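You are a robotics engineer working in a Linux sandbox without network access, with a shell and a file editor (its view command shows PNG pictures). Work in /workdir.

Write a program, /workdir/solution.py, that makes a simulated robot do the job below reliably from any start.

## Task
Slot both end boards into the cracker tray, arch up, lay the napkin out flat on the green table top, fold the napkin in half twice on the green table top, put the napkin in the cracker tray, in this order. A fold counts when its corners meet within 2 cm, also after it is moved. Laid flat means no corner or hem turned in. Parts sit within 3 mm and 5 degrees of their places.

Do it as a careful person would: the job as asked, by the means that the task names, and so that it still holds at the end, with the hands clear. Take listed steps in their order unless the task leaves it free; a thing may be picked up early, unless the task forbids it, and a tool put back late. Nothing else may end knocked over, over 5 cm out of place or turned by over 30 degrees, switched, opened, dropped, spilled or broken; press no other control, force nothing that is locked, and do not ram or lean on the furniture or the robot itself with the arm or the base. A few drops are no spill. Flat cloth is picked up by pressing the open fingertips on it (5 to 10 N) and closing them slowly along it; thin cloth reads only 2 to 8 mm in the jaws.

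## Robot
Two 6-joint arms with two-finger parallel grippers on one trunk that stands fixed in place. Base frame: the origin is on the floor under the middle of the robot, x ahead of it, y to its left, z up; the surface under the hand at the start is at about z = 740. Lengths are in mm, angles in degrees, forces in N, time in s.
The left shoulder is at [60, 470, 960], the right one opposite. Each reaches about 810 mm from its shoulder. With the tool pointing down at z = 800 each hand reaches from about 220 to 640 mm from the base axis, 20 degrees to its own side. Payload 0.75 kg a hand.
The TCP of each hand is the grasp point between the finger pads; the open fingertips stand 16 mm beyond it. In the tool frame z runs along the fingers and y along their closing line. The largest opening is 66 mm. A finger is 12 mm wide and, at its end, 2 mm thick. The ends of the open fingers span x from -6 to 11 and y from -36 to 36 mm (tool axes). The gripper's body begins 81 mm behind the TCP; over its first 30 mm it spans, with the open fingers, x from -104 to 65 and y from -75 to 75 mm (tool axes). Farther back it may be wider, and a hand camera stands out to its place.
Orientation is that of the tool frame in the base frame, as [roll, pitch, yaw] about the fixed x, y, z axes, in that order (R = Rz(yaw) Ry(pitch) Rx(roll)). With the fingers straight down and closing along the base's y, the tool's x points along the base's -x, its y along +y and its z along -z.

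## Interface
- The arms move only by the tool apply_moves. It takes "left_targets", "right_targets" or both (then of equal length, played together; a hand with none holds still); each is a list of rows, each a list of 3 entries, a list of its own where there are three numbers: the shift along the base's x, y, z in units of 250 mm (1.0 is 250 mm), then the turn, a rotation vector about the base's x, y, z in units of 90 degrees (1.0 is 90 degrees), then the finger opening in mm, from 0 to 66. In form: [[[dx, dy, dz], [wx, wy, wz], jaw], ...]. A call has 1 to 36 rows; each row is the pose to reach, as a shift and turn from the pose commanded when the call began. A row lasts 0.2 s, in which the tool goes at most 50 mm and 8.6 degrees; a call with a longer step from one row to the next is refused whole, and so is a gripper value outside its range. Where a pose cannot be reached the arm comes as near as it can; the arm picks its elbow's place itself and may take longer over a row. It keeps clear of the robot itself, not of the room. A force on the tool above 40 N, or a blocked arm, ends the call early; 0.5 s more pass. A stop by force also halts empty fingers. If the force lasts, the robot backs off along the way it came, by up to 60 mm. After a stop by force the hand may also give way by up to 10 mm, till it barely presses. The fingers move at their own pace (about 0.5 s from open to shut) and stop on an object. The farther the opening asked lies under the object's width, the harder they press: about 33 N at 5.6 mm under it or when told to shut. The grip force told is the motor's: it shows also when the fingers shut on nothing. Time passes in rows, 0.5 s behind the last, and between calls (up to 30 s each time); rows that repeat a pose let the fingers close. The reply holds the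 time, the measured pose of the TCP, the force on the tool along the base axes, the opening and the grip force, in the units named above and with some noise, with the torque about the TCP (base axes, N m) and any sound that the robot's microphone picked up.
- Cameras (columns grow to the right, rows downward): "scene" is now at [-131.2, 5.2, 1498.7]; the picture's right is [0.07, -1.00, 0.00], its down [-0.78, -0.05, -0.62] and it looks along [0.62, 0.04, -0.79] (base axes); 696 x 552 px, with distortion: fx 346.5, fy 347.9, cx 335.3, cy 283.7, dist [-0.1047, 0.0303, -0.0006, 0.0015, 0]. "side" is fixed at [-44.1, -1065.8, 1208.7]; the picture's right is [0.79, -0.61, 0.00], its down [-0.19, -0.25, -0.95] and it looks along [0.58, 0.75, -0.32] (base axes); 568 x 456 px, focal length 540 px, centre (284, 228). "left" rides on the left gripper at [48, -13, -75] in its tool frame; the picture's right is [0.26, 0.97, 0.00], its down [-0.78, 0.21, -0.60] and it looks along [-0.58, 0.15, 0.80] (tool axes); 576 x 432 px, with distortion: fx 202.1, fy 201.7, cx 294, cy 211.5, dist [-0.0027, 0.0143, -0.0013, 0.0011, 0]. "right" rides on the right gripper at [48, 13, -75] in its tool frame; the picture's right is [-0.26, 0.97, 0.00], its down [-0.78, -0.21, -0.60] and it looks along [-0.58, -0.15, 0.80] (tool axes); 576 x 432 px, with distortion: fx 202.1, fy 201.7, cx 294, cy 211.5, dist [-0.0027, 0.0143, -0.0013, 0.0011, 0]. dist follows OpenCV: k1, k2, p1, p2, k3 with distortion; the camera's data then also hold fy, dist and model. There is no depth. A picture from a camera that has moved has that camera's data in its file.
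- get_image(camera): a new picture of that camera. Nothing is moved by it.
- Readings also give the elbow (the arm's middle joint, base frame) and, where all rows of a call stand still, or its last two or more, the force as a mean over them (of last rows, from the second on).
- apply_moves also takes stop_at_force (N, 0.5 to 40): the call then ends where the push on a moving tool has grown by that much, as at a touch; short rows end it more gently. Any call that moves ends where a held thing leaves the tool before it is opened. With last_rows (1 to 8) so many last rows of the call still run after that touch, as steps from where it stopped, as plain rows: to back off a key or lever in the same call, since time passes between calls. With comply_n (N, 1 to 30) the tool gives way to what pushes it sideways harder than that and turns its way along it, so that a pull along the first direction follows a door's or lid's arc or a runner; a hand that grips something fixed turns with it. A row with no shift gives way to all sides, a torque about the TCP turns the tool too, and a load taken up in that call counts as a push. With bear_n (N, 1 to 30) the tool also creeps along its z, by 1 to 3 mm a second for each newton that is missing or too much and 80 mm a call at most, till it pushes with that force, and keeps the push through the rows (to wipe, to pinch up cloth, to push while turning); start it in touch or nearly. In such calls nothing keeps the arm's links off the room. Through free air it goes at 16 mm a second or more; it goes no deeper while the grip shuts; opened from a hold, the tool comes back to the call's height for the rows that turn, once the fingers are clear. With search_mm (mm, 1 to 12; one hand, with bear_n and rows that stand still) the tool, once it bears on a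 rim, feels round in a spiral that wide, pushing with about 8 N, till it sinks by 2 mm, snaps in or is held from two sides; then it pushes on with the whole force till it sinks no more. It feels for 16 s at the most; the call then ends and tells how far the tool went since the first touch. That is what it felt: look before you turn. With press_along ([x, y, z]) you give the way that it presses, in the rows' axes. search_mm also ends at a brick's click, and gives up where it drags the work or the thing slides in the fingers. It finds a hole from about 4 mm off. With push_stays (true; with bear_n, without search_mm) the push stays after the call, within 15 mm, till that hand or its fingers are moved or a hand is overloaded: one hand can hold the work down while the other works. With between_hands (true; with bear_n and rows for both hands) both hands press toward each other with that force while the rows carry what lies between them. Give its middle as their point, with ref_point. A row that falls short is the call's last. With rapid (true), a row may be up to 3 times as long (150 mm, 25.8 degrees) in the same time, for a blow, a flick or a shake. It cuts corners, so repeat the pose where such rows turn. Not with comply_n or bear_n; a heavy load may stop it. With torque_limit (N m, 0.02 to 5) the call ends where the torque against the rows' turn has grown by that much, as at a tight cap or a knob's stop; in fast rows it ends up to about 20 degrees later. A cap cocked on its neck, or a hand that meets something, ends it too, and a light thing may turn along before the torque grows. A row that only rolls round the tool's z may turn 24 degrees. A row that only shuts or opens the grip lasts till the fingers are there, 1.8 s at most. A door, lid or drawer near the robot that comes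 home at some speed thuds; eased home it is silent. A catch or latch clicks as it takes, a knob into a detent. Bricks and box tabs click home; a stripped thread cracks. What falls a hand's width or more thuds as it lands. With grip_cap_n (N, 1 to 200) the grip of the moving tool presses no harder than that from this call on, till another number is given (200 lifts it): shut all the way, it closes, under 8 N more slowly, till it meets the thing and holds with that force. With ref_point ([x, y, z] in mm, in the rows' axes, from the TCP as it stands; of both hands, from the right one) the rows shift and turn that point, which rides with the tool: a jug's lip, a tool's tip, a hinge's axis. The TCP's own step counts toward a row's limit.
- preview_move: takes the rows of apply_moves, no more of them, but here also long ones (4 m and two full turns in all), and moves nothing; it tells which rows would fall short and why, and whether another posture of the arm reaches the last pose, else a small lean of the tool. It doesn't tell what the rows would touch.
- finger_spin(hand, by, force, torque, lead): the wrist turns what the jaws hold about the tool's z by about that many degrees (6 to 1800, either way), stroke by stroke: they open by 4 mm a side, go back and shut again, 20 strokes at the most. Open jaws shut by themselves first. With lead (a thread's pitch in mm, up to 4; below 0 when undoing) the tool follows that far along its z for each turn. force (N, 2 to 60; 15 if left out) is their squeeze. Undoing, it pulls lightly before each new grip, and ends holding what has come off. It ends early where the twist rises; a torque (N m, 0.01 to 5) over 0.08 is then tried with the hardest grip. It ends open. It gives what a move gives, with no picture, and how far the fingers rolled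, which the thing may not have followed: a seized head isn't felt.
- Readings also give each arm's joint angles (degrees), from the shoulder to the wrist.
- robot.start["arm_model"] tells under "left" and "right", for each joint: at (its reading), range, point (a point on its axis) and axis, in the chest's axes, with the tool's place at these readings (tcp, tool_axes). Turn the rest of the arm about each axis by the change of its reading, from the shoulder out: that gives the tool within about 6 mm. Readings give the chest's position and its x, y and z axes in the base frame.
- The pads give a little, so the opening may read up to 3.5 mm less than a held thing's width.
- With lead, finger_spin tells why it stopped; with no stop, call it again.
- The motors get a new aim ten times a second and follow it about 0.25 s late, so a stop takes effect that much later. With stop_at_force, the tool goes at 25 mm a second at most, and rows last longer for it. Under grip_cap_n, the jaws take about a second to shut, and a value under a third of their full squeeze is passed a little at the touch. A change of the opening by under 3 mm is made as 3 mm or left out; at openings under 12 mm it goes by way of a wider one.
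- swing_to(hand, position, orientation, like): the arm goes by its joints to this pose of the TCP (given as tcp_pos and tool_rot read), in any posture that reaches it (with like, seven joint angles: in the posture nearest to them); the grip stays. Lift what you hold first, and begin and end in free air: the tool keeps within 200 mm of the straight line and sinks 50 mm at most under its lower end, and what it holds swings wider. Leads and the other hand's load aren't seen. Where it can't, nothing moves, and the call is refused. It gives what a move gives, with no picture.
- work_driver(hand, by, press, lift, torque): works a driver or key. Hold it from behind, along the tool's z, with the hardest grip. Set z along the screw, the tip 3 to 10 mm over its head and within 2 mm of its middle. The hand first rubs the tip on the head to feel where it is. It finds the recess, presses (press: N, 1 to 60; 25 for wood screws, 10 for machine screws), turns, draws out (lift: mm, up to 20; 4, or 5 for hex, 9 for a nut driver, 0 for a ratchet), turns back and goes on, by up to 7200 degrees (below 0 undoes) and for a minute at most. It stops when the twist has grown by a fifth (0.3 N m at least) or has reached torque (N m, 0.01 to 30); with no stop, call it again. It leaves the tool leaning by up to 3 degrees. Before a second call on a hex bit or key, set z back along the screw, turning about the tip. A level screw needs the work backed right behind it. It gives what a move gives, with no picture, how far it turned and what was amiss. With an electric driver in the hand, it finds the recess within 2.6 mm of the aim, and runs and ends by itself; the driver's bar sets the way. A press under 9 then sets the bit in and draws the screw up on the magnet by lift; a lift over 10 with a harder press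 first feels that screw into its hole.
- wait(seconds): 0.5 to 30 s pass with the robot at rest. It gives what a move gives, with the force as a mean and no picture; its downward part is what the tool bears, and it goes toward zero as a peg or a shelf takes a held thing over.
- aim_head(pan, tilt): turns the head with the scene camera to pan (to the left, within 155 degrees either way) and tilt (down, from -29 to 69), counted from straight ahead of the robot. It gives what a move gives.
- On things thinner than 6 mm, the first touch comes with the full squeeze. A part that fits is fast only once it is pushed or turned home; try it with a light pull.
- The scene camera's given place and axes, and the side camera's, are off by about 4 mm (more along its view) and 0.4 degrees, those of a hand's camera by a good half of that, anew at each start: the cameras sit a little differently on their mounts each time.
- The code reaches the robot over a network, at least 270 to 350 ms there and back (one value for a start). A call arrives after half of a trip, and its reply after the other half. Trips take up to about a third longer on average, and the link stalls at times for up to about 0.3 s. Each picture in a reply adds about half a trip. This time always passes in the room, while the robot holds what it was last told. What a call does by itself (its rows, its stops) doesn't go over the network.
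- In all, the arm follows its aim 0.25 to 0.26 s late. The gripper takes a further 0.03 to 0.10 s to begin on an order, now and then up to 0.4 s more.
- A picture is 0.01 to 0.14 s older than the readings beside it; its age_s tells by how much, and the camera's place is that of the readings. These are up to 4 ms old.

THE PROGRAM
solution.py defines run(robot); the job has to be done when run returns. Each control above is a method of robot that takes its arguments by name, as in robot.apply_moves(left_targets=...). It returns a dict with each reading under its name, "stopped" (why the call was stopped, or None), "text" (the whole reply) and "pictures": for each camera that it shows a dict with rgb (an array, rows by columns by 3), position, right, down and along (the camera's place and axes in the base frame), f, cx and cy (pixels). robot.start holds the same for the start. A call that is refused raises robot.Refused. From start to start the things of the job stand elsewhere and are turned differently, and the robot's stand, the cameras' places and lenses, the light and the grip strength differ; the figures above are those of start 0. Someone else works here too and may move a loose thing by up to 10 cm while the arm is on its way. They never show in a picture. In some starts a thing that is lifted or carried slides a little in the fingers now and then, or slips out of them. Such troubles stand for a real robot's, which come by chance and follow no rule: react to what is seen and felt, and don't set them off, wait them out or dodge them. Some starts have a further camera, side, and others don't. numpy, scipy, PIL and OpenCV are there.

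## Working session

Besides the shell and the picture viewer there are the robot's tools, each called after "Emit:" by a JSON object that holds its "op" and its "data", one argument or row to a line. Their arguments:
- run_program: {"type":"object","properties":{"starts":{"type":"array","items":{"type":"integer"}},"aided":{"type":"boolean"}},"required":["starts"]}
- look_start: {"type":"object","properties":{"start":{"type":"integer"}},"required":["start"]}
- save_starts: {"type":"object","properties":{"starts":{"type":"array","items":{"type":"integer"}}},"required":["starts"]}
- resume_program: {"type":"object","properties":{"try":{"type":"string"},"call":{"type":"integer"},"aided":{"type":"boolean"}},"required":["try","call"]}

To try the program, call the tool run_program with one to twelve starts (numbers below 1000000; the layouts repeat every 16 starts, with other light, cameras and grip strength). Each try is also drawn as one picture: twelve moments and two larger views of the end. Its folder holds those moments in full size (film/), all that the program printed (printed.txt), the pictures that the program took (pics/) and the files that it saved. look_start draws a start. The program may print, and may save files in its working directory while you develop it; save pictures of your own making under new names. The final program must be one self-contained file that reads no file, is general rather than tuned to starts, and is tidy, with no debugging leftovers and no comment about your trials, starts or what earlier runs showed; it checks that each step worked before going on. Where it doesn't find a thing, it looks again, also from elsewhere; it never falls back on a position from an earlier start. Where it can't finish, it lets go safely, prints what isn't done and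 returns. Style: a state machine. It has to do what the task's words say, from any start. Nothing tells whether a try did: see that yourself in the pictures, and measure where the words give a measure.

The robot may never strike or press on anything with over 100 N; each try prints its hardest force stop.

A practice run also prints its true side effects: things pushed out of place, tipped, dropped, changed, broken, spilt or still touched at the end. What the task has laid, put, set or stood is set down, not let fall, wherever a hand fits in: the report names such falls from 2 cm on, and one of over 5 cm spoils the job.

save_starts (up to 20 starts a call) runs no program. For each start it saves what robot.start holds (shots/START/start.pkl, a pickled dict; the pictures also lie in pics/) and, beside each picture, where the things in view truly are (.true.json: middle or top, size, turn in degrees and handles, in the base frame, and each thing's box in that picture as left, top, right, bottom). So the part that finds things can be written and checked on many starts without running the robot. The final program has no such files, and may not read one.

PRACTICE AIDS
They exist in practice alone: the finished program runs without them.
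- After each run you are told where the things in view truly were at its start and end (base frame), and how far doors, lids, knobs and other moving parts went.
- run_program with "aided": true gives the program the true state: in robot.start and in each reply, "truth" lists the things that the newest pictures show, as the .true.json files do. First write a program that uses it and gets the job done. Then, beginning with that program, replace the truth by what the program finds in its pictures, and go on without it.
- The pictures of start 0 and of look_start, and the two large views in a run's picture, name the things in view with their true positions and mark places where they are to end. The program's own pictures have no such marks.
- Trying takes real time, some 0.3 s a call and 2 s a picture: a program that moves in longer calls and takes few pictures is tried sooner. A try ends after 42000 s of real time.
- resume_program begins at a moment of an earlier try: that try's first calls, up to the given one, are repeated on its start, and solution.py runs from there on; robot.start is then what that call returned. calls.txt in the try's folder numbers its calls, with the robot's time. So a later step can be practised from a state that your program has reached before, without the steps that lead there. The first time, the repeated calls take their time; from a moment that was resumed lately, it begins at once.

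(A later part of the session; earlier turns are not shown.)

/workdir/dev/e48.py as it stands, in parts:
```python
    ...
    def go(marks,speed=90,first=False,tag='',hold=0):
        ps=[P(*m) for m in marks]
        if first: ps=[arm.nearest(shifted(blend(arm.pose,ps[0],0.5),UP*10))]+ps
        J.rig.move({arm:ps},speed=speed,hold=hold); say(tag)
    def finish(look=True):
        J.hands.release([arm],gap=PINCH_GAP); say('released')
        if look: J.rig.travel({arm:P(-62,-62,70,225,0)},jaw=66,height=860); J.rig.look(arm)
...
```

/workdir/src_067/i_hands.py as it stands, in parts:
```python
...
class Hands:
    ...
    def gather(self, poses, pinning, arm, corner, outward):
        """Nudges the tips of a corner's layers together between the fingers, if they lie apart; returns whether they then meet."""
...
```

```bash
cd /workdir; cat src/i_hands.py
```

```text
# ---------------------------------------------------------------- handling cloth

PINCH_FORCE, THINNEST_CLOTH, THICKEST_CLOTH, HEM_DIP = 12.0, 1.0, 16.0, 5.0
NEAT_CORNER, GATHER_DEPTH, GATHER_GAPS = 6.5, 6.0, (16.0, 12.0, 8.0)


def holds_cloth(arm):
    return arm.jaw == 0 and THINNEST_CLOTH < arm.gap <= THICKEST_CLOTH


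class Hands:
    """What the fingers do with cloth."""

    def __init__(self, rig):
        self.rig = rig

    def approach(self, poses, jaw):
        self.hover(poses, jaw)
        self.lower(poses)

    def hover(self, poses, jaw):
        """Takes the hands over these poses: together, or one by one where they get in each other's way."""
        goals = {arm: shifted(T, UP * 45) for arm, T in poses.items()}
        try:
            self.rig.travel(goals, jaw=jaw, height=860)
        except Setback:
            self.rig.park(*goals)
            for arm, T in goals.items():
                self.rig.travel({arm: T}, jaw=jaw, height=860)

    def lower(self, poses):
        self.rig.move({arm: shifted(T, UP * (arm.floor + 12)) for arm, T in poses.items()}, speed=120)
        self.rig.move({arm: shifted(T, UP * (arm.floor + 3)) for arm, T in poses.items()}, speed=50)

    def feel_floor(self, arms):
        """Notes the height at which the fingertips read when they bear on the table."""
        for arm in arms:
            edge = apply(arm.pose, box([-1.0, 9.4], [0.0], [TIP]))[:, 2].min() - TABLE_Z - 0.5
            arm.floor = float(np.clip(edge, -7.0, arm.floor + 4.0))

    def bear(self, rows, force, **options):
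        """Bears on the table through rows of (pose, opening) for each arm."""
        return self.rig.play({arm: [(arm.joints(T), jaw) for T, jaw in steps] for arm, steps in rows.items()},
                             bear_n=force, press_along=DOWN, **options)

    @staticmethod
    def righted(arm, angle):
        """The arm's pose, tipped by as much of this angle as a row and the arm's reach allow."""
        poses = (tipped(arm.pose, part * np.clip(angle, -7, 7)) for part in (1.0, 0.7, 0.4))
        return next((T for T in poses if arm.slack(T) > 0), arm.pose)

    def pinch(self, arms, gap, force, creep=(0.0, 0.0, 0.0)):
        """Bears on the cloth with both open fingertips alike and shuts them; returns the arms that hold nothing."""
        self.bear({arm: [(arm.pose, gap)] * 3 for arm in arms}, force)
        level = {arm: self.righted(arm, -1.3 * tilt_of(arm.pose)) for arm in arms}
        self.bear({arm: [(T, gap)] * 3 + [(shifted(T, creep), 0.0)] for arm, T in level.items()}, force)
        if any(arm.gap > THICKEST_CLOTH for arm in arms):
            self.bear({arm: [(arm.pose, 0.0)] for arm in arms}, force)
        self.feel_floor(arms)
        return [arm for arm in arms if not holds_cloth(arm)]

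    def take(self, poses):
        """Pinches the cloth with these poses and lifts it a little; a hand that misses tries once more."""
        self.approach(poses, PINCH_GAP)
        empty = self.pinch(poses, PINCH_GAP, PINCH_FORCE)
        if empty:
            self.bear({arm: [(arm.pose, PINCH_GAP + 8)] for arm in empty}, 6)
            empty = self.pinch(empty, PINCH_GAP + 8, PINCH_FORCE + 4)
        if empty:
            self.unpinch(poses)
            raise Setback("the fingers did not get hold of the napkin")
        self.follow({arm: [shifted(arm.pose, UP * 18)] for arm in poses}, speed=80)

    def sight(self, arm, corner, outward):
        """A corner of the folded napkin as the camera of the hand above it shows it, and its bluntness."""
        shot = self.rig.look(arm)
        corner = find_corner(shot, np.r_[corner[:2], TABLE_Z + arm.floor + 2], outward)
        if corner is None:
            raise Setback("the napkin's corner is not where it was")
        return corner, bluntness(shot, corner, outward)

    def pin(self, arm, T):
        """Holds the napkin down until this hand is moved again; fingers that close on a corner would squeeze it out."""
        self.lower({arm: T})
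        self.bear({arm: [(arm.pose, STROKE_GAP)] * 3}, 6, push_stays=True)

    def straddle(self, arm, T, goal, outward):
        """Sets the open fingertips on the bare table on either side of a corner, with their middle on this point."""
        aim = goal
        for attempt in range(4):
            if attempt:
                self.rig.move({arm: shifted(arm.pose, UP * 16)}, speed=50)
            T = shifted(T, (aim - tip_of(T)) * [1, 1, 0])
            self.lower({arm: T})
            self.rig.settle({arm: shifted(T, UP * (arm.floor + 3))}, 2.0, 1)
            self.bear({arm: [(arm.pose, WIDE_GAP)] * 3}, 6)
            miss = (arm.tip - goal) * [1, 1, 0]
            if abs(np.cross(miss, outward)[2]) < 5 and abs(miss @ outward) < 3.5:
                break
            aim = aim - 0.6 * miss

    def gather(self, poses, pinning, arm, corner, outward):
        """Nudges the tips of a corner's layers together between the fingers, if they lie apart; returns whether they then meet."""
        self.hover(poses, {pinning: STROKE_GAP, arm: WIDE_GAP})
        corner, short = self.sight(arm, corner, outward)
        for gap in GATHER_GAPS:
            if short < NEAT_CORNER:
                break
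            if not pinning.pressing:
                self.pin(pinning, poses[pinning])
            self.straddle(arm, poses[arm], corner - outward * (short + GATHER_DEPTH), outward)
            level = self.righted(arm, -1.3 * tilt_of(arm.pose))
            self.bear({arm: [(level, WIDE_GAP)] * 2 + [(level, jaw) for jaw in np.linspace(WIDE_GAP, gap, 6)[1:]]}, 6)
            self.bear({arm: [(arm.pose, gap), (arm.pose, gap + 14)]}, 4)
            self.rig.move({arm: shifted(arm.pose, UP * 16)}, speed=50)
            self.rig.move({arm: shifted(poses[arm], UP * 45)}, jaw=WIDE_GAP, hold=2)
            corner, short = self.sight(arm, corner - outward * short / 2, outward)
        self.rise([pinning] if pinning.pressing else [])
        return short < NEAT_CORNER + 2

    def bite(self, poses, pinning, arm, corner, outward):
        """Shuts the fingers on all layers of a corner, from the bare table on either side, and lifts it a little."""
        self.hover(poses, {pinning: STROKE_GAP, arm: WIDE_GAP})
        self.pin(pinning, poses[pinning])
        self.straddle(arm, poses[arm], self.sight(arm, corner, outward)[0] - outward * BITE_DEPTH, outward)
        if self.pinch([arm], WIDE_GAP, PINCH_FORCE, -5 * outward):
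            raise Setback("the fingers did not get hold of the napkin's corner")
        self.rise([pinning])
        self.rig.park(pinning)
        self.follow({arm: [shifted(arm.pose, UP * 22)]}, speed=80)

    def twist(self, arm, first, last):
        """Turns the cloth on the table under both open fingertips."""
        self.approach({arm: first}, WIDE_GAP)
        self.bear({arm: [(arm.pose, WIDE_GAP)] * 3}, 4)
        self.bear({arm: [(self.righted(arm, -1.3 * tilt_of(arm.pose)), WIDE_GAP)] * 2}, 4)
        self.rig.move({arm: shifted(last, UP * (arm.pose[2, 3] - first[2, 3]))}, speed=80, hold=1, bear_n=4, press_along=DOWN)
        self.rise([arm])

    def smooth(self, arm, first, last):
        """Skims the cloth from the first pose to the last, and presses on it there."""
        self.approach({arm: first}, STROKE_GAP)
        self.rig.move({arm: shifted(last, UP * (arm.floor + 4))}, speed=40, hold=1)
        self.bear({arm: [(arm.pose, STROKE_GAP)] * 8}, PINCH_FORCE)
        self.rise([arm])

    def follow(self, paths, first=0, last=None, **options):
        """Moves along a stretch of planned paths with the cloth in the fingers."""
        reply = self.rig.move({arm: path[first:last] for arm, path in paths.items()}, **options)
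        if not all(map(holds_cloth, paths)):
            raise Setback("the napkin slipped from the fingers")
        if reply["stopped"] or any(apart(arm.pose, path[first:last][-1])[0] > 40 for arm, path in paths.items()):
            raise Setback("the hands fell short with the napkin")

    def lay_fold(self, paths):
        """Lifts cloth by its fold line, lets it come to rest and lays it down."""
        self.follow(paths, 0, -4, speed=130, hold=3)
        self.follow(paths, -4, None, speed=110)

    def lay_out(self, paths, travel):
        """Lays down cloth that hangs from near its leading end, and draws that straight with the leading fingertips."""
        self.follow(paths, 0, -6, speed=130, hold=3)
        self.follow(paths, -6, -3, speed=110)
        self.follow(paths, -3, -1, speed=60)
        self.bear({arm: [(arm.pose, 0.0)] * 2 for arm in paths}, 4)
        rows = {}
        for arm, (*_, down, end) in paths.items():
            first = self.righted(arm, -HEM_DIP * np.sign(down[:3, 1] @ travel) - tilt_of(arm.pose))
            end = shifted(end, UP * (tip_of(first) - tip_of(end))[2])
            last = next((T for T in [tipped(end, tilt_of(first) - tilt_of(end))] if arm.slack(T) > 0), end)
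            rows[arm] = [(first, 0.0)] + [(blend(first, last, part), DRAW_GAP) for part in (0, 0.25, 0.5, 0.75, 1, 1)]
        self.bear(rows, 4)
        self.rise(paths)

    def stretch(self, moving, holding):
        """Draws one hand away from the other until the cloth between them is taut."""
        pair = Pair({arm: arm.pose for arm in (moving, holding)})
        outward = pair.outward(moving)
        if pair.span < WHOLE_SPAN - 20:
            self.rig.move({moving: [moving.nearest(shifted(moving.pose, outward * step)) for step in (-8, 3)]}, speed=50, hold=1)
            taut = moving.nearest(shifted(moving.pose, outward * (WHOLE_SPAN - pair.span)))
            if moving.slack(taut) > 0:
                self.rig.move({moving: taut}, speed=25, stop_at_force=5)
        if not (holds_cloth(moving) and holds_cloth(holding)):
            raise Setback("the napkin slipped from the fingers")

    def rise(self, arms, sweep=(0.0, 0.0, 0.0)):
        if arms:
            self.rig.move({arm: [arm.nearest(shifted(arm.pose, sweep + UP * height)) for height in (6, 70)] for arm in arms},
                          speed=110)

    def release(self, arms, sweep=(0.0, 0.0, 0.0), gap=16.0):
        """Opens the fingers and draws them off the cloth."""
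        if arms:
            self.rig.grip(arms, gap)
        self.rise(arms, sweep)

    def unpinch(self, arms):
        """Opens the fingers on the table, so that they smooth out what they had drawn up, and lifts them."""
        self.bear({arm: [(arm.pose, 0.0)] * 2 + [(arm.pose, PINCH_GAP)] for arm in arms}, 5)
        self.rise(arms)

    def draw(self, strokes):
        """Sets the fingertips on the cloth and slides it over the table along these paths."""
        self.approach({arm: path[0] for arm, path in strokes.items()}, STROKE_GAP)
        self.bear({arm: [(arm.pose, STROKE_GAP)] * 2 for arm in strokes}, 4)
        self.rig.move({arm: [shifted(T, (arm.pose - path[0])[:3, 3]) for T in path[1:]] for arm, path in strokes.items()},
                      speed=100, hold=1, bear_n=4, press_along=DOWN)
        self.rise(strokes)
```

```bash
cd /workdir
cat > dev/variants.py <<'E'
FIRST=2
def v1(J,H,P,go,say,finish):
    r=H.rim
    go([(-125,-35,r+52,0,0),(-70,-35,r+95,0,0)],first=True)
    go([(-40,-35,215,0,0)]); go([(-30,-35,270,0,0)],hold=2)
    go([(-55,-55,270,45,0)],hold=2)
    go([(-50,-50,235,45,0),(-15,-15,190,45,0)]); go([(30,30,120,45,4)]); go([(66,66,50,45,8),(76,76,12,45,10)])
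    finish(False)
def v2(J,H,P,go,say,finish):
    r=H.rim
    go([(-125,-30,r+42,0,0),(-60,-28,r+58,0,0)],first=True)
    go([(0,-26,r/3+88,0,0)]); go([(50,-24,90,0,4)]); go([(88,-22,80,0,4)])
    go([(88,30,60,20,8)]); go([(80,76,40,45,8),(76,76,12,45,10)])
    finish(False)
VARIANTS=[('high',v1),('straight',v2)]
E
```

```text
(no output)
```

Emit:
{"op": "resume_program", "data": {
  "try": "067_start64",
  "call": 204,
  "aided": true
}}

```text
start 64: the program ran to its end; ended at 480 s after 10 calls; force stops 0; side effects: none; picture: runs/069_start64/film.png
truly, at the start (base frame, mm): cracker tray middle [418.0, -350.0, 761.0], turned -8.0 degrees; end board middle [612.0, -293.0, 775.0], turned -100.0 degrees; end board middle [655.0, -301.0, 775.0], turned -100.0 degrees; napkin middle [425.0, 376.0, 759.0], its own corners [[376.0, 390.0, 740.0], [350.0, 308.0, 741.0], [526.0, 376.0, 741.0], [437.0, 501.0, 741.0]], 28% lying open; green table top top [595.0, 40.0, 740.0], turned -90.0 degrees; cracker tray top [418.0, -350.0, 748.0], turned -8.0 degrees
truly, at the end (base frame, mm): cracker tray middle [417.0, -350.0, 761.0], turned -8.0 degrees; end board middle [401.0, -464.0, 777.0], turned -8.0 degrees; end board middle [432.0, -235.0, 777.0], turned -8.0 degrees; napkin middle [424.0, -361.0, 761.0], its own corners [[349.0, -276.0, 756.0], [335.0, -298.0, 749.0], [371.0, -263.0, 755.0], [329.0, -302.0, 749.0]], 21% lying open; green table top top [595.0, 40.0, 740.0], turned -90.0 degrees; cracker tray top [417.0, -350.0, 748.0], turned -8.0 degrees; board rack middle [627.0, -297.0, 749.0], turned -100.0 degrees; wooden piston middle [400.0, -635.0, 763.0], turned -90.0 degrees; perforated sleeve middle [535.0, -665.0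, 775.0], turned -90.0 degrees; pineapple pulp bundle middle [365.0, -740.0, 763.0], turned -90.0 degrees; small saucer middle [365.0, -740.0, 748.0], turned -90.0 degrees; juice pan middle [519.0, -815.0, 753.0], turned -90.0 degrees
high  [-71 -36 163] (-193,-12,1) (-181,-32,1) (-189,-11,1) (-189,-26,1) top 180 d 22
high  [-40 -36 215] (-143,-14,42) (-137,-31,45) (-139,-9,36) (-133,-27,34) top 232 d 24
high  [-29 -35 270] (-111,-16,91) (-106,-34,95) (-95,23,89) (-101,-33,84) top 288 d 58
high  [-53 -56 271] (-123,-92,90) (-109,-103,95) (-129,-53,86) (-106,-102,84) top 289 d 55
high  [-17 -13 192] (-141,-89,42) (-116,-97,51) (-149,-52,48) (-102,-79,41) top 210 d 55
high  [ 30  31 120] (-101,-90,9) (-87,-94,8) (-110,-62,17) (-67,-104,9) top 138 d 60
high  [75 76 16] (-62,-79,16) (-38,-89,9) (-79,-59,15) (-34,-95,9) top 48 d 58
high released [76 76 84] (-63,-79,16) (-40,-90,9) (-79,-59,15) (-35,-95,9) top 47 d 57
calls 10 sim 479 real 255
```

```bash
cd /workdir
cat src/g_cloth.py | sed -n 1,330p
```

```text
# ---------------------------------------------------------------- the napkin as the scene camera shows it

SIDE, CHECK_PERIOD = 340.0, 29.8
RIGHT_HEM, FAR_HEM, LEFT_HEM, NEAR_HEM = range(4)


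class Cloth:
    """The napkin's outline on the table, the four straight sides that fit it best, and the run of its checks."""

    def __init__(self, table):
        self.chart = table.chart
        self.outline = self.find_outline(table)
        mask = np.zeros(table.cloth.shape, np.uint8)
        mask = cv2.fillPoly(mask, [np.round(self.chart.cells(self.outline)[:, ::-1] * 16).astype(np.int32)], 1, shift=4) > 0
        self.points = self.chart.place(np.argwhere(mask))
        self.share = cv2.contourArea(self.outline[:, :2].astype(np.float32)) / SIDE ** 2
        self.middle = self.points.mean(axis=0)
        self.depth = self.chart.cell * (depth_in(mask) - np.where(mask, 1, 0))
        self.hull = np.sort(spatial.ConvexHull(self.outline[:, :2]).vertices)
        self.grain = self.find_grain(table.yellow, mask)
        self.corners, self.ragged = self.fit_sides()
        sides = np.roll(self.corners, -1, axis=0) - self.corners
        self.lengths = np.linalg.norm(sides, axis=1)
        self.normals = np.array([unit(sides[k - 1] - sides[k - 3]) for k in range(4)])
        self.blunt = spatial.distance.cdist(self.corners, self.outline).min(axis=1)
        self.peaks = self.outline[(self.outline @ (self.corners - np.roll(self.corners, 2, axis=0)).T).argmax(axis=0)]
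        self.skew = np.linalg.norm(self.corners[0] - self.corners[2]) - np.linalg.norm(self.corners[1] - self.corners[3])

    def find_outline(self, table):
        """Points round the cloth, counter-clockwise, where the picture's red falls off most steeply."""
        contour = max(cv2.findContours(table.cloth.astype(np.uint8), cv2.RETR_LIST, cv2.CHAIN_APPROX_NONE)[0], key=len)
        contour = contour[:, 0, ::-1].copy()
        rough = self.chart.place(contour if cv2.contourArea(contour, oriented=True) > 0 else contour[::-1])
        rough = ndimage.gaussian_filter1d(rough, 1.0, axis=0, mode="wrap")
        outward = np.cross(ndimage.gaussian_filter1d(rough, 2.0, axis=0, order=1, mode="wrap"), UP)
        outward /= np.linalg.norm(outward, axis=1, keepdims=True) + 1e-9
        steps = np.arange(-8.0, 4.1)
        red = self.chart.value(table.red, (rough[:, None] + steps[:, None] * outward[:, None]).reshape(-1, 3))
        fall = np.maximum(-np.diff(red.reshape(len(rough), -1), axis=1), 0) ** 2 + 1e-5
        fall = ndimage.gaussian_filter1d(fall, 1.0, axis=0, mode="wrap")
        return rough + outward * (fall @ (steps[1:] - 0.5) / fall.sum(axis=1))[:, None]

    def find_grain(self, yellow, mask):
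        """Per cell a complex number: its angle is four times the checks' bearing, its size (to 1) how plain they are."""
        window = ndimage.find_objects(mask.astype(np.uint8))[0]
        inside, x, y = grown(mask, -1)[window], self.chart.x[window], self.chart.y[window]

        def mean(image):
            return cv2.GaussianBlur((image * inside).astype(np.float32), (0, 0), 17 / self.chart.cell)

        weight = mean(1.0) + 1e-3
        signal, grain = yellow[window] - mean(yellow[window]) / weight, np.zeros(mask.shape, complex)
        for angle in range(0, 180, 10):
            phase = 2 * math.pi / CHECK_PERIOD * (x * heading(angle)[0] + y * heading(angle)[1])
            power = mean(signal * np.cos(phase)) ** 2 + mean(signal * np.sin(phase)) ** 2
            grain[window] += power * np.exp(4j * math.radians(angle))
        grain[window] /= weight * mean(signal ** 2) + 1e-6
        return grain

    def fit_sides(self):
        """Corners (counter-clockwise from near right), and how far the outline strays from the side after each."""
        yaw = wrap(cv2.minAreaRect(self.outline[self.hull, :2].astype(np.float32))[2], 90)
        normals = np.array([heading(yaw - 90 + 90 * k) for k in range(4)])
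        behind = (self.outline @ normals.T).max(axis=0) - self.outline @ normals.T
        lines, ragged = [], []
        for k, normal in enumerate(normals):
            along = np.cross(UP, normal)
            points = self.outline[behind.argmin(axis=1) == k]
            if len(points) < 8:
                points = self.outline[np.argsort(behind[:, k])[:8]]
            u, v = points @ along, points @ normal
            slope, level = 0.0, np.percentile(v, 70)
            for scale in (12, 6, 3, 2):
                slope, level = np.polyfit(u, v, 1, w=1 / (1 + ((v - slope * u - level) / scale) ** 2))
            slope = np.clip(slope, -0.6, 0.6)
            lines.append(np.r_[(normal - slope * along)[:2], level])
            ragged.append(np.percentile(np.abs(v - slope * u - level), 97))
        lines = np.array(lines)
        corners = [np.linalg.solve(lines[[k - 1, k], :2], lines[[k - 1, k], 2]) for k in range(4)]
        return np.c_[corners, np.full(4, TABLE_Z)], np.array(ragged)

    @property
    def nearly_open(self):
        return self.share > 0.8 and self.lengths.min() > 260 and self.blunt.max() < 45

    @property
    def tuck(self):
        """How much of the napkin's length is missing at the near hem, on the worse side."""
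        return max(SIDE + 6 - self.lengths[0] + self.blunt[0], SIDE + 6 - self.lengths[2] + self.blunt[3])

    def worst_hem(self, suspect):
        """The hem that seems most turned in. Missing length is put down to the hem on the suspect side, or else the near one."""
        bent, short = np.maximum(self.blunt - 4, 0), np.maximum(SIDE + 3 - self.lengths, 0)
        need = bent + np.roll(bent, -1) + np.maximum(self.ragged - 5, 0) + 0.5 * np.maximum(np.roll(short, 1), np.roll(short, -1))
        return np.argmax((need + 0.5) * np.where(self.normals @ suspect > 0.7, 1.6, 1) * [0.8, 0.7, 0.8, 1])

    @property
    def ears(self):
        """The near corners of which just the tip is missing from the outline, as when a crease holds it upright."""
        return [k for k in (0, 3) if 10 <= self.blunt[k] < 20]

    def flaws(self, excused=()):
        """How far the napkin is from lying flat and square, leaving some corners aside; under 1 it does."""
        return max((SIDE + 6 - self.lengths.min()) / 10, max(np.delete(self.blunt / [10, 7, 7, 10], list(excused))),
                   self.ragged.max() / (10 + 3 * len(excused)), abs(self.skew) / 14, (1.03 - self.share) / 0.04)

    @property
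    def folded(self):
        """Whether the outline is that of the napkin folded twice, with no layer standing far out."""
        return (np.abs(self.lengths - SIDE / 2 - 6).max() < 22 and self.ragged.max() < 21 and self.blunt.max() < 26
                and abs(self.skew) < 28)

    def corner_toward(self, direction):
        """The corner that points this way most nearly, and the direction in which it does."""
        k = np.argmax(self.corners @ direction)
        return self.corners[k], unit(self.corners[k] - self.corners[k - 2])

    def tips(self):
        """Indices of the outline's points at which its convex hull turns."""
        kept = self.hull
        while len(kept) > 3:
            before, here, after = (self.outline[np.roll(kept, step)] for step in (1, 0, -1))
            areas = np.cross(here - before, after - here)[:, 2]
            if np.min(areas / np.linalg.norm(after - before, axis=1)) > 6:
                break
            kept = np.delete(kept, np.argmin(areas / np.linalg.norm(after - before, axis=1)))
        return kept

    def edges(self, leading):
        """(cost, start, end) of stretches of the outline, counter-clockwise; the more like a whole hem, the cheaper."""
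        found = []
        for i, j in itertools.permutations(self.tips(), 2):
            a, b = self.outline[i], self.outline[j]
            length, along = np.linalg.norm(b - a), unit(b - a)
            outward = np.cross(along, UP)
            off = (np.roll(self.outline, -i, axis=0)[:(j - i) % len(self.outline) + 1] - a) @ outward
            if not 140 < length < 420 or off.max() > 50:
                continue
            strip = a + np.linspace(0.1, 0.9, 12)[:, None] * (b - a) - 16 * outward
            turned = (self.grain * np.exp(-4j * math.radians(bearing(along)))).real
            beyond = np.mean(np.abs((self.points[::7] - (a + b) / 2) @ along) > length / 2 + 10)
            found.append((abs(length - SIDE) / (20 if self.nearly_open else 45) + np.mean(np.maximum(off, -0.6 * off)) / 5 + 6 * beyond
                          + 2.5 * (1 - min(self.chart.value(turned, strip).mean(), 1)) + 2 * max(outward @ leading, 0), a, b))
        return sorted(found, key=lambda edge: edge[0])

    def spot(self, target, along, gap, margin):
        """The point nearest the target at which both open fingertips stand this far inside the outline."""
        steps = np.arange(-90, 91, 2.0)
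        points = (target + np.stack(np.meshgrid(steps, steps, [0.0]), axis=-1)).reshape(-1, 3)
        depth = [self.chart.value(self.depth, points + part * gap / 2 * heading(along)) for part in (-1, 0, 1)]
        points = points[np.min(depth, axis=0) >= margin]
        return points[np.linalg.norm(points - target, axis=1).argmin()] if len(points) else None


def find_hem(shot, point, outward):
    """(normal, distance from the origin) of the cloth's outermost edge near a point on its level; or None."""
    u, v = np.meshgrid(np.arange(-26, 27, 2.0), np.arange(-24, 24.1, 0.5), indexing="ij")
    along = np.cross(UP, outward)
    pixels = shot.pixels((point + u[..., None] * along + v[..., None] * outward).reshape(-1, 3)).reshape(*u.shape, 2)
    cloth = np.clip((shot.sample(shot.red, pixels) - 0.04) / 0.09, 0, 1)
    seen = shot.clear(pixels) & (shot.sample(shot.light, pixels) > 0.2)
    step = ndimage.correlate1d(cloth, np.array([1, 1, 1, 0, -1, -1, -1]) / 3, axis=1)
    step = np.where(ndimage.minimum_filter1d(seen, 7, axis=1), step, 0)
    rows = np.flatnonzero(step.max(axis=1) > 0.45)
    if len(rows) < 8:
        return None
    u, v = u[rows, 0], v[0, step[rows].argmax(axis=1)]
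    slope, level = 0.0, np.median(v)
    for scale in (4.0, 2.0, 1.5):
        slope, level = np.polyfit(u, v, 1, w=1 / (1 + ((v - slope * u - level) / scale) ** 2))
    normal = outward - np.clip(slope, -0.2, 0.2) * along
    return normal, normal @ point + level


def find_corner(shot, corner, outward):
    """Where the two hems meet in a close view of a corner that is expected here and points this way; or None."""
    normals = [rot_z(side) @ outward for side in (45, -45)]
    for _ in range(2):
        hems = [find_hem(shot, corner - 34 * other, normal) for normal, other in (normals, normals[::-1])]
        if None in hems:
            return None
        corner = np.r_[np.linalg.solve([normal[:2] for normal, _ in hems], [level for _, level in hems]), corner[2]]
    return corner


def bluntness(shot, corner, outward):
    """How far the cloth ends short of the point where its hems meet: half the distance between the tips of its layers."""
    short, aside = np.meshgrid(np.arange(-4, 30, 0.5), np.arange(-22, 22.1, 0.5), indexing="ij")
    points = corner - short[..., None] * outward + aside[..., None] * np.cross(UP, outward)
    pixels = shot.pixels(points.reshape(-1, 3)).reshape(*short.shape, 2)
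    cloth = (shot.sample(shot.red, pixels) > 0.085) & shot.clear(pixels) & (np.abs(aside) < short + 6)
    return short[np.argmax(np.r_[cloth.sum(axis=1)[:-1], 9] > 3), 0]
```

```bash
cd /workdir; grep -n "GINGHAM" -n src/*.py; sed -n '/^def cloth_mask/,/^class Table/p' src/*.py; sed -n '/^class Shot/,/^def /p' src/a_geom.py src/b_fit.py | head -120; sed -n '/^class Table/,/^def /p' src/*.py; cat dev/e47.py; python3 -c "
import cv2,numpy as np
a=cv2.imread('runs/068_start64/pics/262_right.png');b=cv2.imread('runs/066_start53/pics/228_right.png')
cv2.imwrite('v/a.png',np.hstack([a,b]))"
```

```text
src/e_reach.py:10:GINGHAM_COLOURS = ((-0.1, 0.0, 0.1, 0.3, 0.5, 0.9), (0.165, 0.215, 0.255, 0.305, 0.345, 0.385))
src/e_reach.py:69:    wood = cv2.GaussianBlur((red - np.interp(yellow, *GINGHAM_COLOURS)).astype(np.float32), (0, 0), 3 / chart.cell) > 0.045
def cloth_mask(shot, chart, z, allowed, least_wood=0.0):
    """The chart's cells that the gingham covers: its yellow checks and what is not green, wood or paper round them.

    Sunlit white checks have the colour of wood, so a patch of that colour may be asked to have a least radius.
    """
    pixels = chart.pixels(shot, z)
    red, yellow, light = (shot.sample(image, pixels) for image in (shot.red, shot.yellow, shot.light))
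    wood = cv2.GaussianBlur((red - np.interp(yellow, *GINGHAM_COLOURS)).astype(np.float32), (0, 0), 3 / chart.cell) > 0.045
    wood &= grown(grown(grown(wood & (yellow < 0.33), 2), -2 - least_wood / chart.cell), 1.5 * least_wood / chart.cell)
    paper = (yellow < -0.07) & (light > 0.8)
    paper = ndimage.binary_dilation(grown(paper & (yellow < -0.1), -9 / chart.cell), iterations=25, mask=paper)
    other = (red > 0.095) & (red < 0.46) & ~wood & ~grown(paper, 1) & (light * np.exp(red) > 0.8) & shot.clear(pixels) & allowed
    checks = other & (yellow > 0.3)
    pale = other & (red < 0.24) & (light > 0.7)
    near = 18 / chart.cell
    other = grown(grown(other, 2), -2)
    parts = patches(grown(checks & grown(pale, near), 1.9 * near) & grown(other, -2))
    if not parts:
        return None
    core = max(parts, key=lambda part: np.sum(part & checks))
    if np.sum(core & checks) * chart.cell ** 2 < 250:
        return None
    return ndimage.binary_fill_holes(grown(core, 3) & other)


class Table:
class Shot:
    """One picture, its lens and the frame of its camera."""

    def __init__(self, picture, frame):
        self.frame = frame
        self.rgb = np.asarray(picture["rgb"], np.float32)
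        self.focal = np.array([picture["f"], picture.get("fy", picture["f"])], float)
        self.centre = np.array([picture["cx"], picture["cy"]], float)
        self.dist = np.asarray(picture.get("dist", np.zeros(5)), float)
        self.hand = None
        self.hidden = np.zeros(self.rgb.shape[:2], np.uint8)
        self.smooth = cv2.GaussianBlur(self.rgb, (0, 0), 0.7)
        log = np.log(self.smooth + 4)
        red, yellow, light = log[..., 0] - log[..., 1], log[..., 1] - log[..., 2], self.smooth[..., 1]
        lit = light > 45
        green = lit & (red < np.percentile(red[lit], 2) + 0.07) if lit.any() else ~lit
        self.table_rgb = np.median(self.smooth[green], axis=0)
        self.red = red - np.median(red[green])
        self.yellow = yellow - np.median(yellow[green])
        self.light = light / np.median(light[green])

    def lens(self, local):
        """Pixels of points given in the camera's axes."""
        x, y = (local[..., :2] / np.maximum(local[..., 2:], 1.0)).T
        k1, k2, p1, p2, _ = self.dist
        r = np.minimum(x * x + y * y, 3.5)
        k = 1 + k1 * r + k2 * r * r
        bent = [x * k + 2 * p1 * x * y + p2 * (r + 2 * x * x), y * k + 2 * p2 * x * y + p1 * (r + 2 * y * y)]
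        return np.array(bent).T * self.focal + self.centre

    def pixels(self, points):
        return self.lens(apply(inverse(self.frame.world), points))

    def rays(self, pixels):
        K = np.array([[self.focal[0], 0, self.centre[0]], [0, self.focal[1], self.centre[1]], [0, 0, 1]])
        flat = cv2.undistortPoints(np.asarray(pixels, float).reshape(-1, 1, 2), K, self.dist)[:, 0]
        return np.c_[flat, np.ones(len(flat))] @ self.frame.world[:3, :3].T

    def on_level(self, pixels, z=TABLE_Z):
        eye, rays = self.frame.world[:3, 3], self.rays(pixels)
        return eye + rays * ((z - eye[2]) / np.minimum(rays[:, 2], -1e-3))[:, None]

    def sample(self, image, pixels, outside=0):
        pixels = np.asarray(pixels, np.float32)
        return cv2.remap(image, pixels[..., 0], pixels[..., 1], cv2.INTER_LINEAR,
                         borderMode=cv2.BORDER_CONSTANT, borderValue=outside)

    def clear(self, pixels):
        """Which of these pixels lie in the picture and are not covered by the robot."""
        return self.sample(self.hidden, pixels, 255) == 0

    def hide(self, points, margin):
        """Marks the outline of a convex part of the robot as covered."""
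        local = apply(inverse(self.frame.world), points)
        ahead, behind = local[local[:, 2] > 12], local[local[:, 2] <= 12]
        if not len(ahead):
            return
        local = np.vstack([ahead] + [a + (behind - a) * (a[2] - 12) / (a[2] - behind[:, 2:]) for a in ahead])
        hull = cv2.convexHull(np.clip(self.lens(local), -30000, 30000).astype(np.int32))
        cv2.fillConvexPoly(self.hidden, hull, 255)
        cv2.polylines(self.hidden, [hull], True, 255, 2 * margin)

    def trim_hidden(self):
        """Frees the marked pixels that plainly do not show the robot's dark grey."""
        red = cv2.GaussianBlur(self.red, (0, 0), 1.0)
        grey = (self.hidden > 0) & ((np.abs(red - 0.16) < 0.115) | (self.light < 0.13))
        self.hidden &= 255 * grown(grown(grey, -2), 5).astype(np.uint8)


def grown(mask, cells):
class Table:
    """The table top in a picture of the scene camera: the napkin, the free space and the height of all else.

    The top is seen from x = near on; its edge may lie nearer, hidden by the robot's platform.
    """

    def __init__(self, shot, tray):
        self.chart = chart = Chart((60, 960), (-760, 760), 2.0)
        green, top = table_region(shot, chart)
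        pixels = chart.pixels(shot, TABLE_Z)
        light, self.yellow = shot.sample(shot.light, pixels), shot.sample(shot.yellow, pixels)
        self.red = shot.sample(shot.rgb[..., 0], pixels) / shot.table_rgb[0]
        lit = (green & (light > 0.8)).sum(axis=1)
        self.near = chart.x[np.argmax(lit > 0.45 * np.maximum(green.sum(axis=1), 200)), 0]
        hidden = shot.on_level(shot.pixels([[PLATFORM_X, 0, PLATFORM_TOP]]))[0, 0]
        self.edge = self.near + 8 if self.near > hidden + 18 else hidden - 12
        top &= chart.x >= self.near
        rim = apply(tray, box([-127, 127], [-130, 130], [0, 45]))
        beside = ~chart.polygon(np.vstack([rim, shot.on_level(shot.pixels(rim))]))
        self.cloth = cloth_mask(shot, chart, TABLE_Z + 1, grown(top, 12) & beside, 16.0)
        self.stowed = cloth_mask(shot, chart, TABLE_Z + 14, chart.polygon(apply(tray, box([-104, 104], [-104, 104], [0]))))
        over = cloth_mask(shot, chart, TABLE_Z + WALL_TOP, chart.polygon(apply(tray, box([-170, 170], [-170, 170], [0]))))
        ring = chart.polygon(rim) & ~grown(chart.polygon(rim), -3)
        self.draped = over is not None and np.sum(over & ring) > 40
        free = green | ~shot.clear(pixels) | (False if self.cloth is None else grown(self.cloth, 4))
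        free = grown(grown(free, 4), -4) & beside & top
        front = (chart.x < self.near + 8) & (chart.y < chart.y[top].max() - 10)
        self.berth = chart.cell * depth_in(free | front & beside)
        depth = chart.cell * ndimage.distance_transform_edt(~(free | front))
        paper = grown(grown(~free & (self.yellow < -0.09) & (light > 0.85), -3), 24)
        height = np.where(paper | ~top, np.minimum(3.3 * depth, 280), np.minimum(8 * depth, LOW_THINGS))
        height[~beside] = WALL_TOP
        along, aside = np.abs(apply(inverse(tray), chart.place(np.moveaxis(np.indices(height.shape), 0, -1)))[..., :2]).transpose(2, 0, 1)
        arch = TRAY_FLOOR + np.interp(along, [50, BOARD_HALF], [BOARD_HEIGHT, 36])
        height = np.select([(along < BOARD_HALF) & (np.abs(aside - SLOT_Y) < 4), (along < 112) & (aside < 131), (along < 129) & (aside < 132)],
                           [arch, TRAY_FLOOR, WALL_TOP], height)
        height[chart.x < PLATFORM_X] = PLATFORM_TOP - TABLE_Z
        self.height = TABLE_Z + ndimage.maximum_filter(height, 7)

    def at(self, image, points):
        cells = np.clip(self.chart.cells(points).round().astype(int), 0, np.array(image.shape) - 1)
        return image[cells[..., 0], cells[..., 1]]

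    def admits(self, T, gap):
        """Whether a hand at this pose keeps clear of the table and of what stands on it."""
        points = apply(T, hand_points(gap))
        return np.all(points[:, 2] > self.at(self.height, points) + 4)

    def crowding(self, points, margin, front):
        """By how many mm each set of points comes too near to other things, and reaches over this front line."""
        return (np.maximum(margin - self.at(self.berth, points).min(axis=-1), 0),
                np.maximum(front - points[..., 0].min(axis=-1), 0))

    def bears(self, arm, T, gap):
        """The arm's slack for setting the fingertips down in this pose; below 0 if it cannot."""
        if tip_of(T)[0] < max(NEAREST_TOUCH, self.near + 4):
            return -1.0
        slack = min(arm.slack(T), arm.slack(shifted(T, UP * 45))) - 3
        return slack if slack < 0 or self.admits(T, gap) else -1.0

    def stances(self, arm, point, along, gap=PINCH_GAP, level=0.0):
        """(cost, pose) for both open fingertips on the table about a point, closing along a bearing."""
        found = []
        for yaw, lean in itertools.product((along + 90, along - 90), range(-45, 46, 5)):
            T = touch_pose(np.array([point[0], point[1], TABLE_Z + level]), yaw, lean, yaw, gap)
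            slack = self.bears(arm, T, gap)
            if slack > 0:
                found.append(((lean / 25) ** 2 + effort(arm, T, slack), T))
        return found

    def holds(self, arm, point, yaw, last, twist):
        """(cost, pose) for the shut fingertips at a point in the air, as upright as may be, coming from the last pose."""
        found, outward = [], bearing(np.asarray(point) - SHOULDER[arm.name])
        roll, low = arm.joints(last)[5], point[2] < TABLE_Z + 25
        leans = [(0, 0, 0)] + [(0, lean, outward + side) for lean in range(8, 81, 8)
                               for side in (0, -35, 35, -70, 70, -120, 120, 180) if abs(side) < 60 or lean < 40]
        leans += [(off, lean, yaw + off + side) for lean in range(6, 49, 6) for side in (0, 180)
                  for off in ({0, -twist, twist, -twist / 2, twist / 2} if low else (0,))]
        for off, lean, toward in leans:
            T = tip_pose(point, yaw + off, lean, toward)
            slack = arm.slack(T)
            if slack > 4 and abs(arm.joints(T)[5] - roll) < 120 and self.admits(T, PINCH_GAP if low else STROKE_GAP):
                found.append((lean / 30 + abs(off) / 40 + apart(T, last)[1] / 60 + max(14 - slack, 0) / 4
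                              + 2 * (low and askew(T)), T))
        return found

    def carry(self, start, stations, twist=0.0):
        """Paths of poses from the start poses through stations (per arm: fingertip point and yaw), or None."""
        paths, last = {arm: [] for arm in start}, start
        for station in stations:
            found = best_together({arm: self.holds(arm, *station[arm], last[arm], twist) for arm in start}, 12)
            if found is None or any(arm.slack(blend(last[arm], T, part)) < 1
                                    for arm, T in found[1].items() for part in (0.25, 0.5, 0.75)):
                return None
            last = found[1]
            for arm, T in last.items():
                paths[arm].append(T)
        return paths

    def strokes(self, arm, points, spin=0.0):
        """(cost, path) for fingertips that slide over the table through these points while they turn by this angle."""
        found, outward = [], bearing(max(np.subtract(points, SHOULDER[arm.name]), key=np.linalg.norm))
        for off, lean, side in itertools.product((0, -40, 40, -80, 80), range(0, 55, 9), (0, -45, 45, 180)):
            path, slack = [], 90.0 if lean or not side else -1.0
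            for point, part in zip(points, np.linspace(-0.5, 0.5, len(points))):
                if slack > 0:
                    path.append(touch_pose(point, outward + 180 + off + part * spin, lean, outward + side, STROKE_GAP))
                    slack = min(slack, self.bears(arm, path[-1], STROKE_GAP))
            if slack > 0 and arm.follows(path):
                found.append(((lean / 25) ** 2 + (off / 90) ** 2 + max(11 - slack, 0) / 6, path))
        return found


def effort(arm, T, slack):
def experiment(R):
    J=Job(R); restorejob(J,'/workdir/runs/065_start53/state_130.pkl'); state='check_fold'; seq=[]
    while state not in('done','spread','set_down'):
        seq.append(state); state=J.step(state)
    J.rig.look(); T=J.tray_pose; K=np.mean(R.thing('napkin')[0]['own_corners'],axis=0)
    J.rig.travel({J.right:J.right.nearest(tip_pose(K+UP*70,bearing(K-T[:3,3])))}); J.rig.look(J.right)
    keepjob(J); print(seq,state,naps())
```

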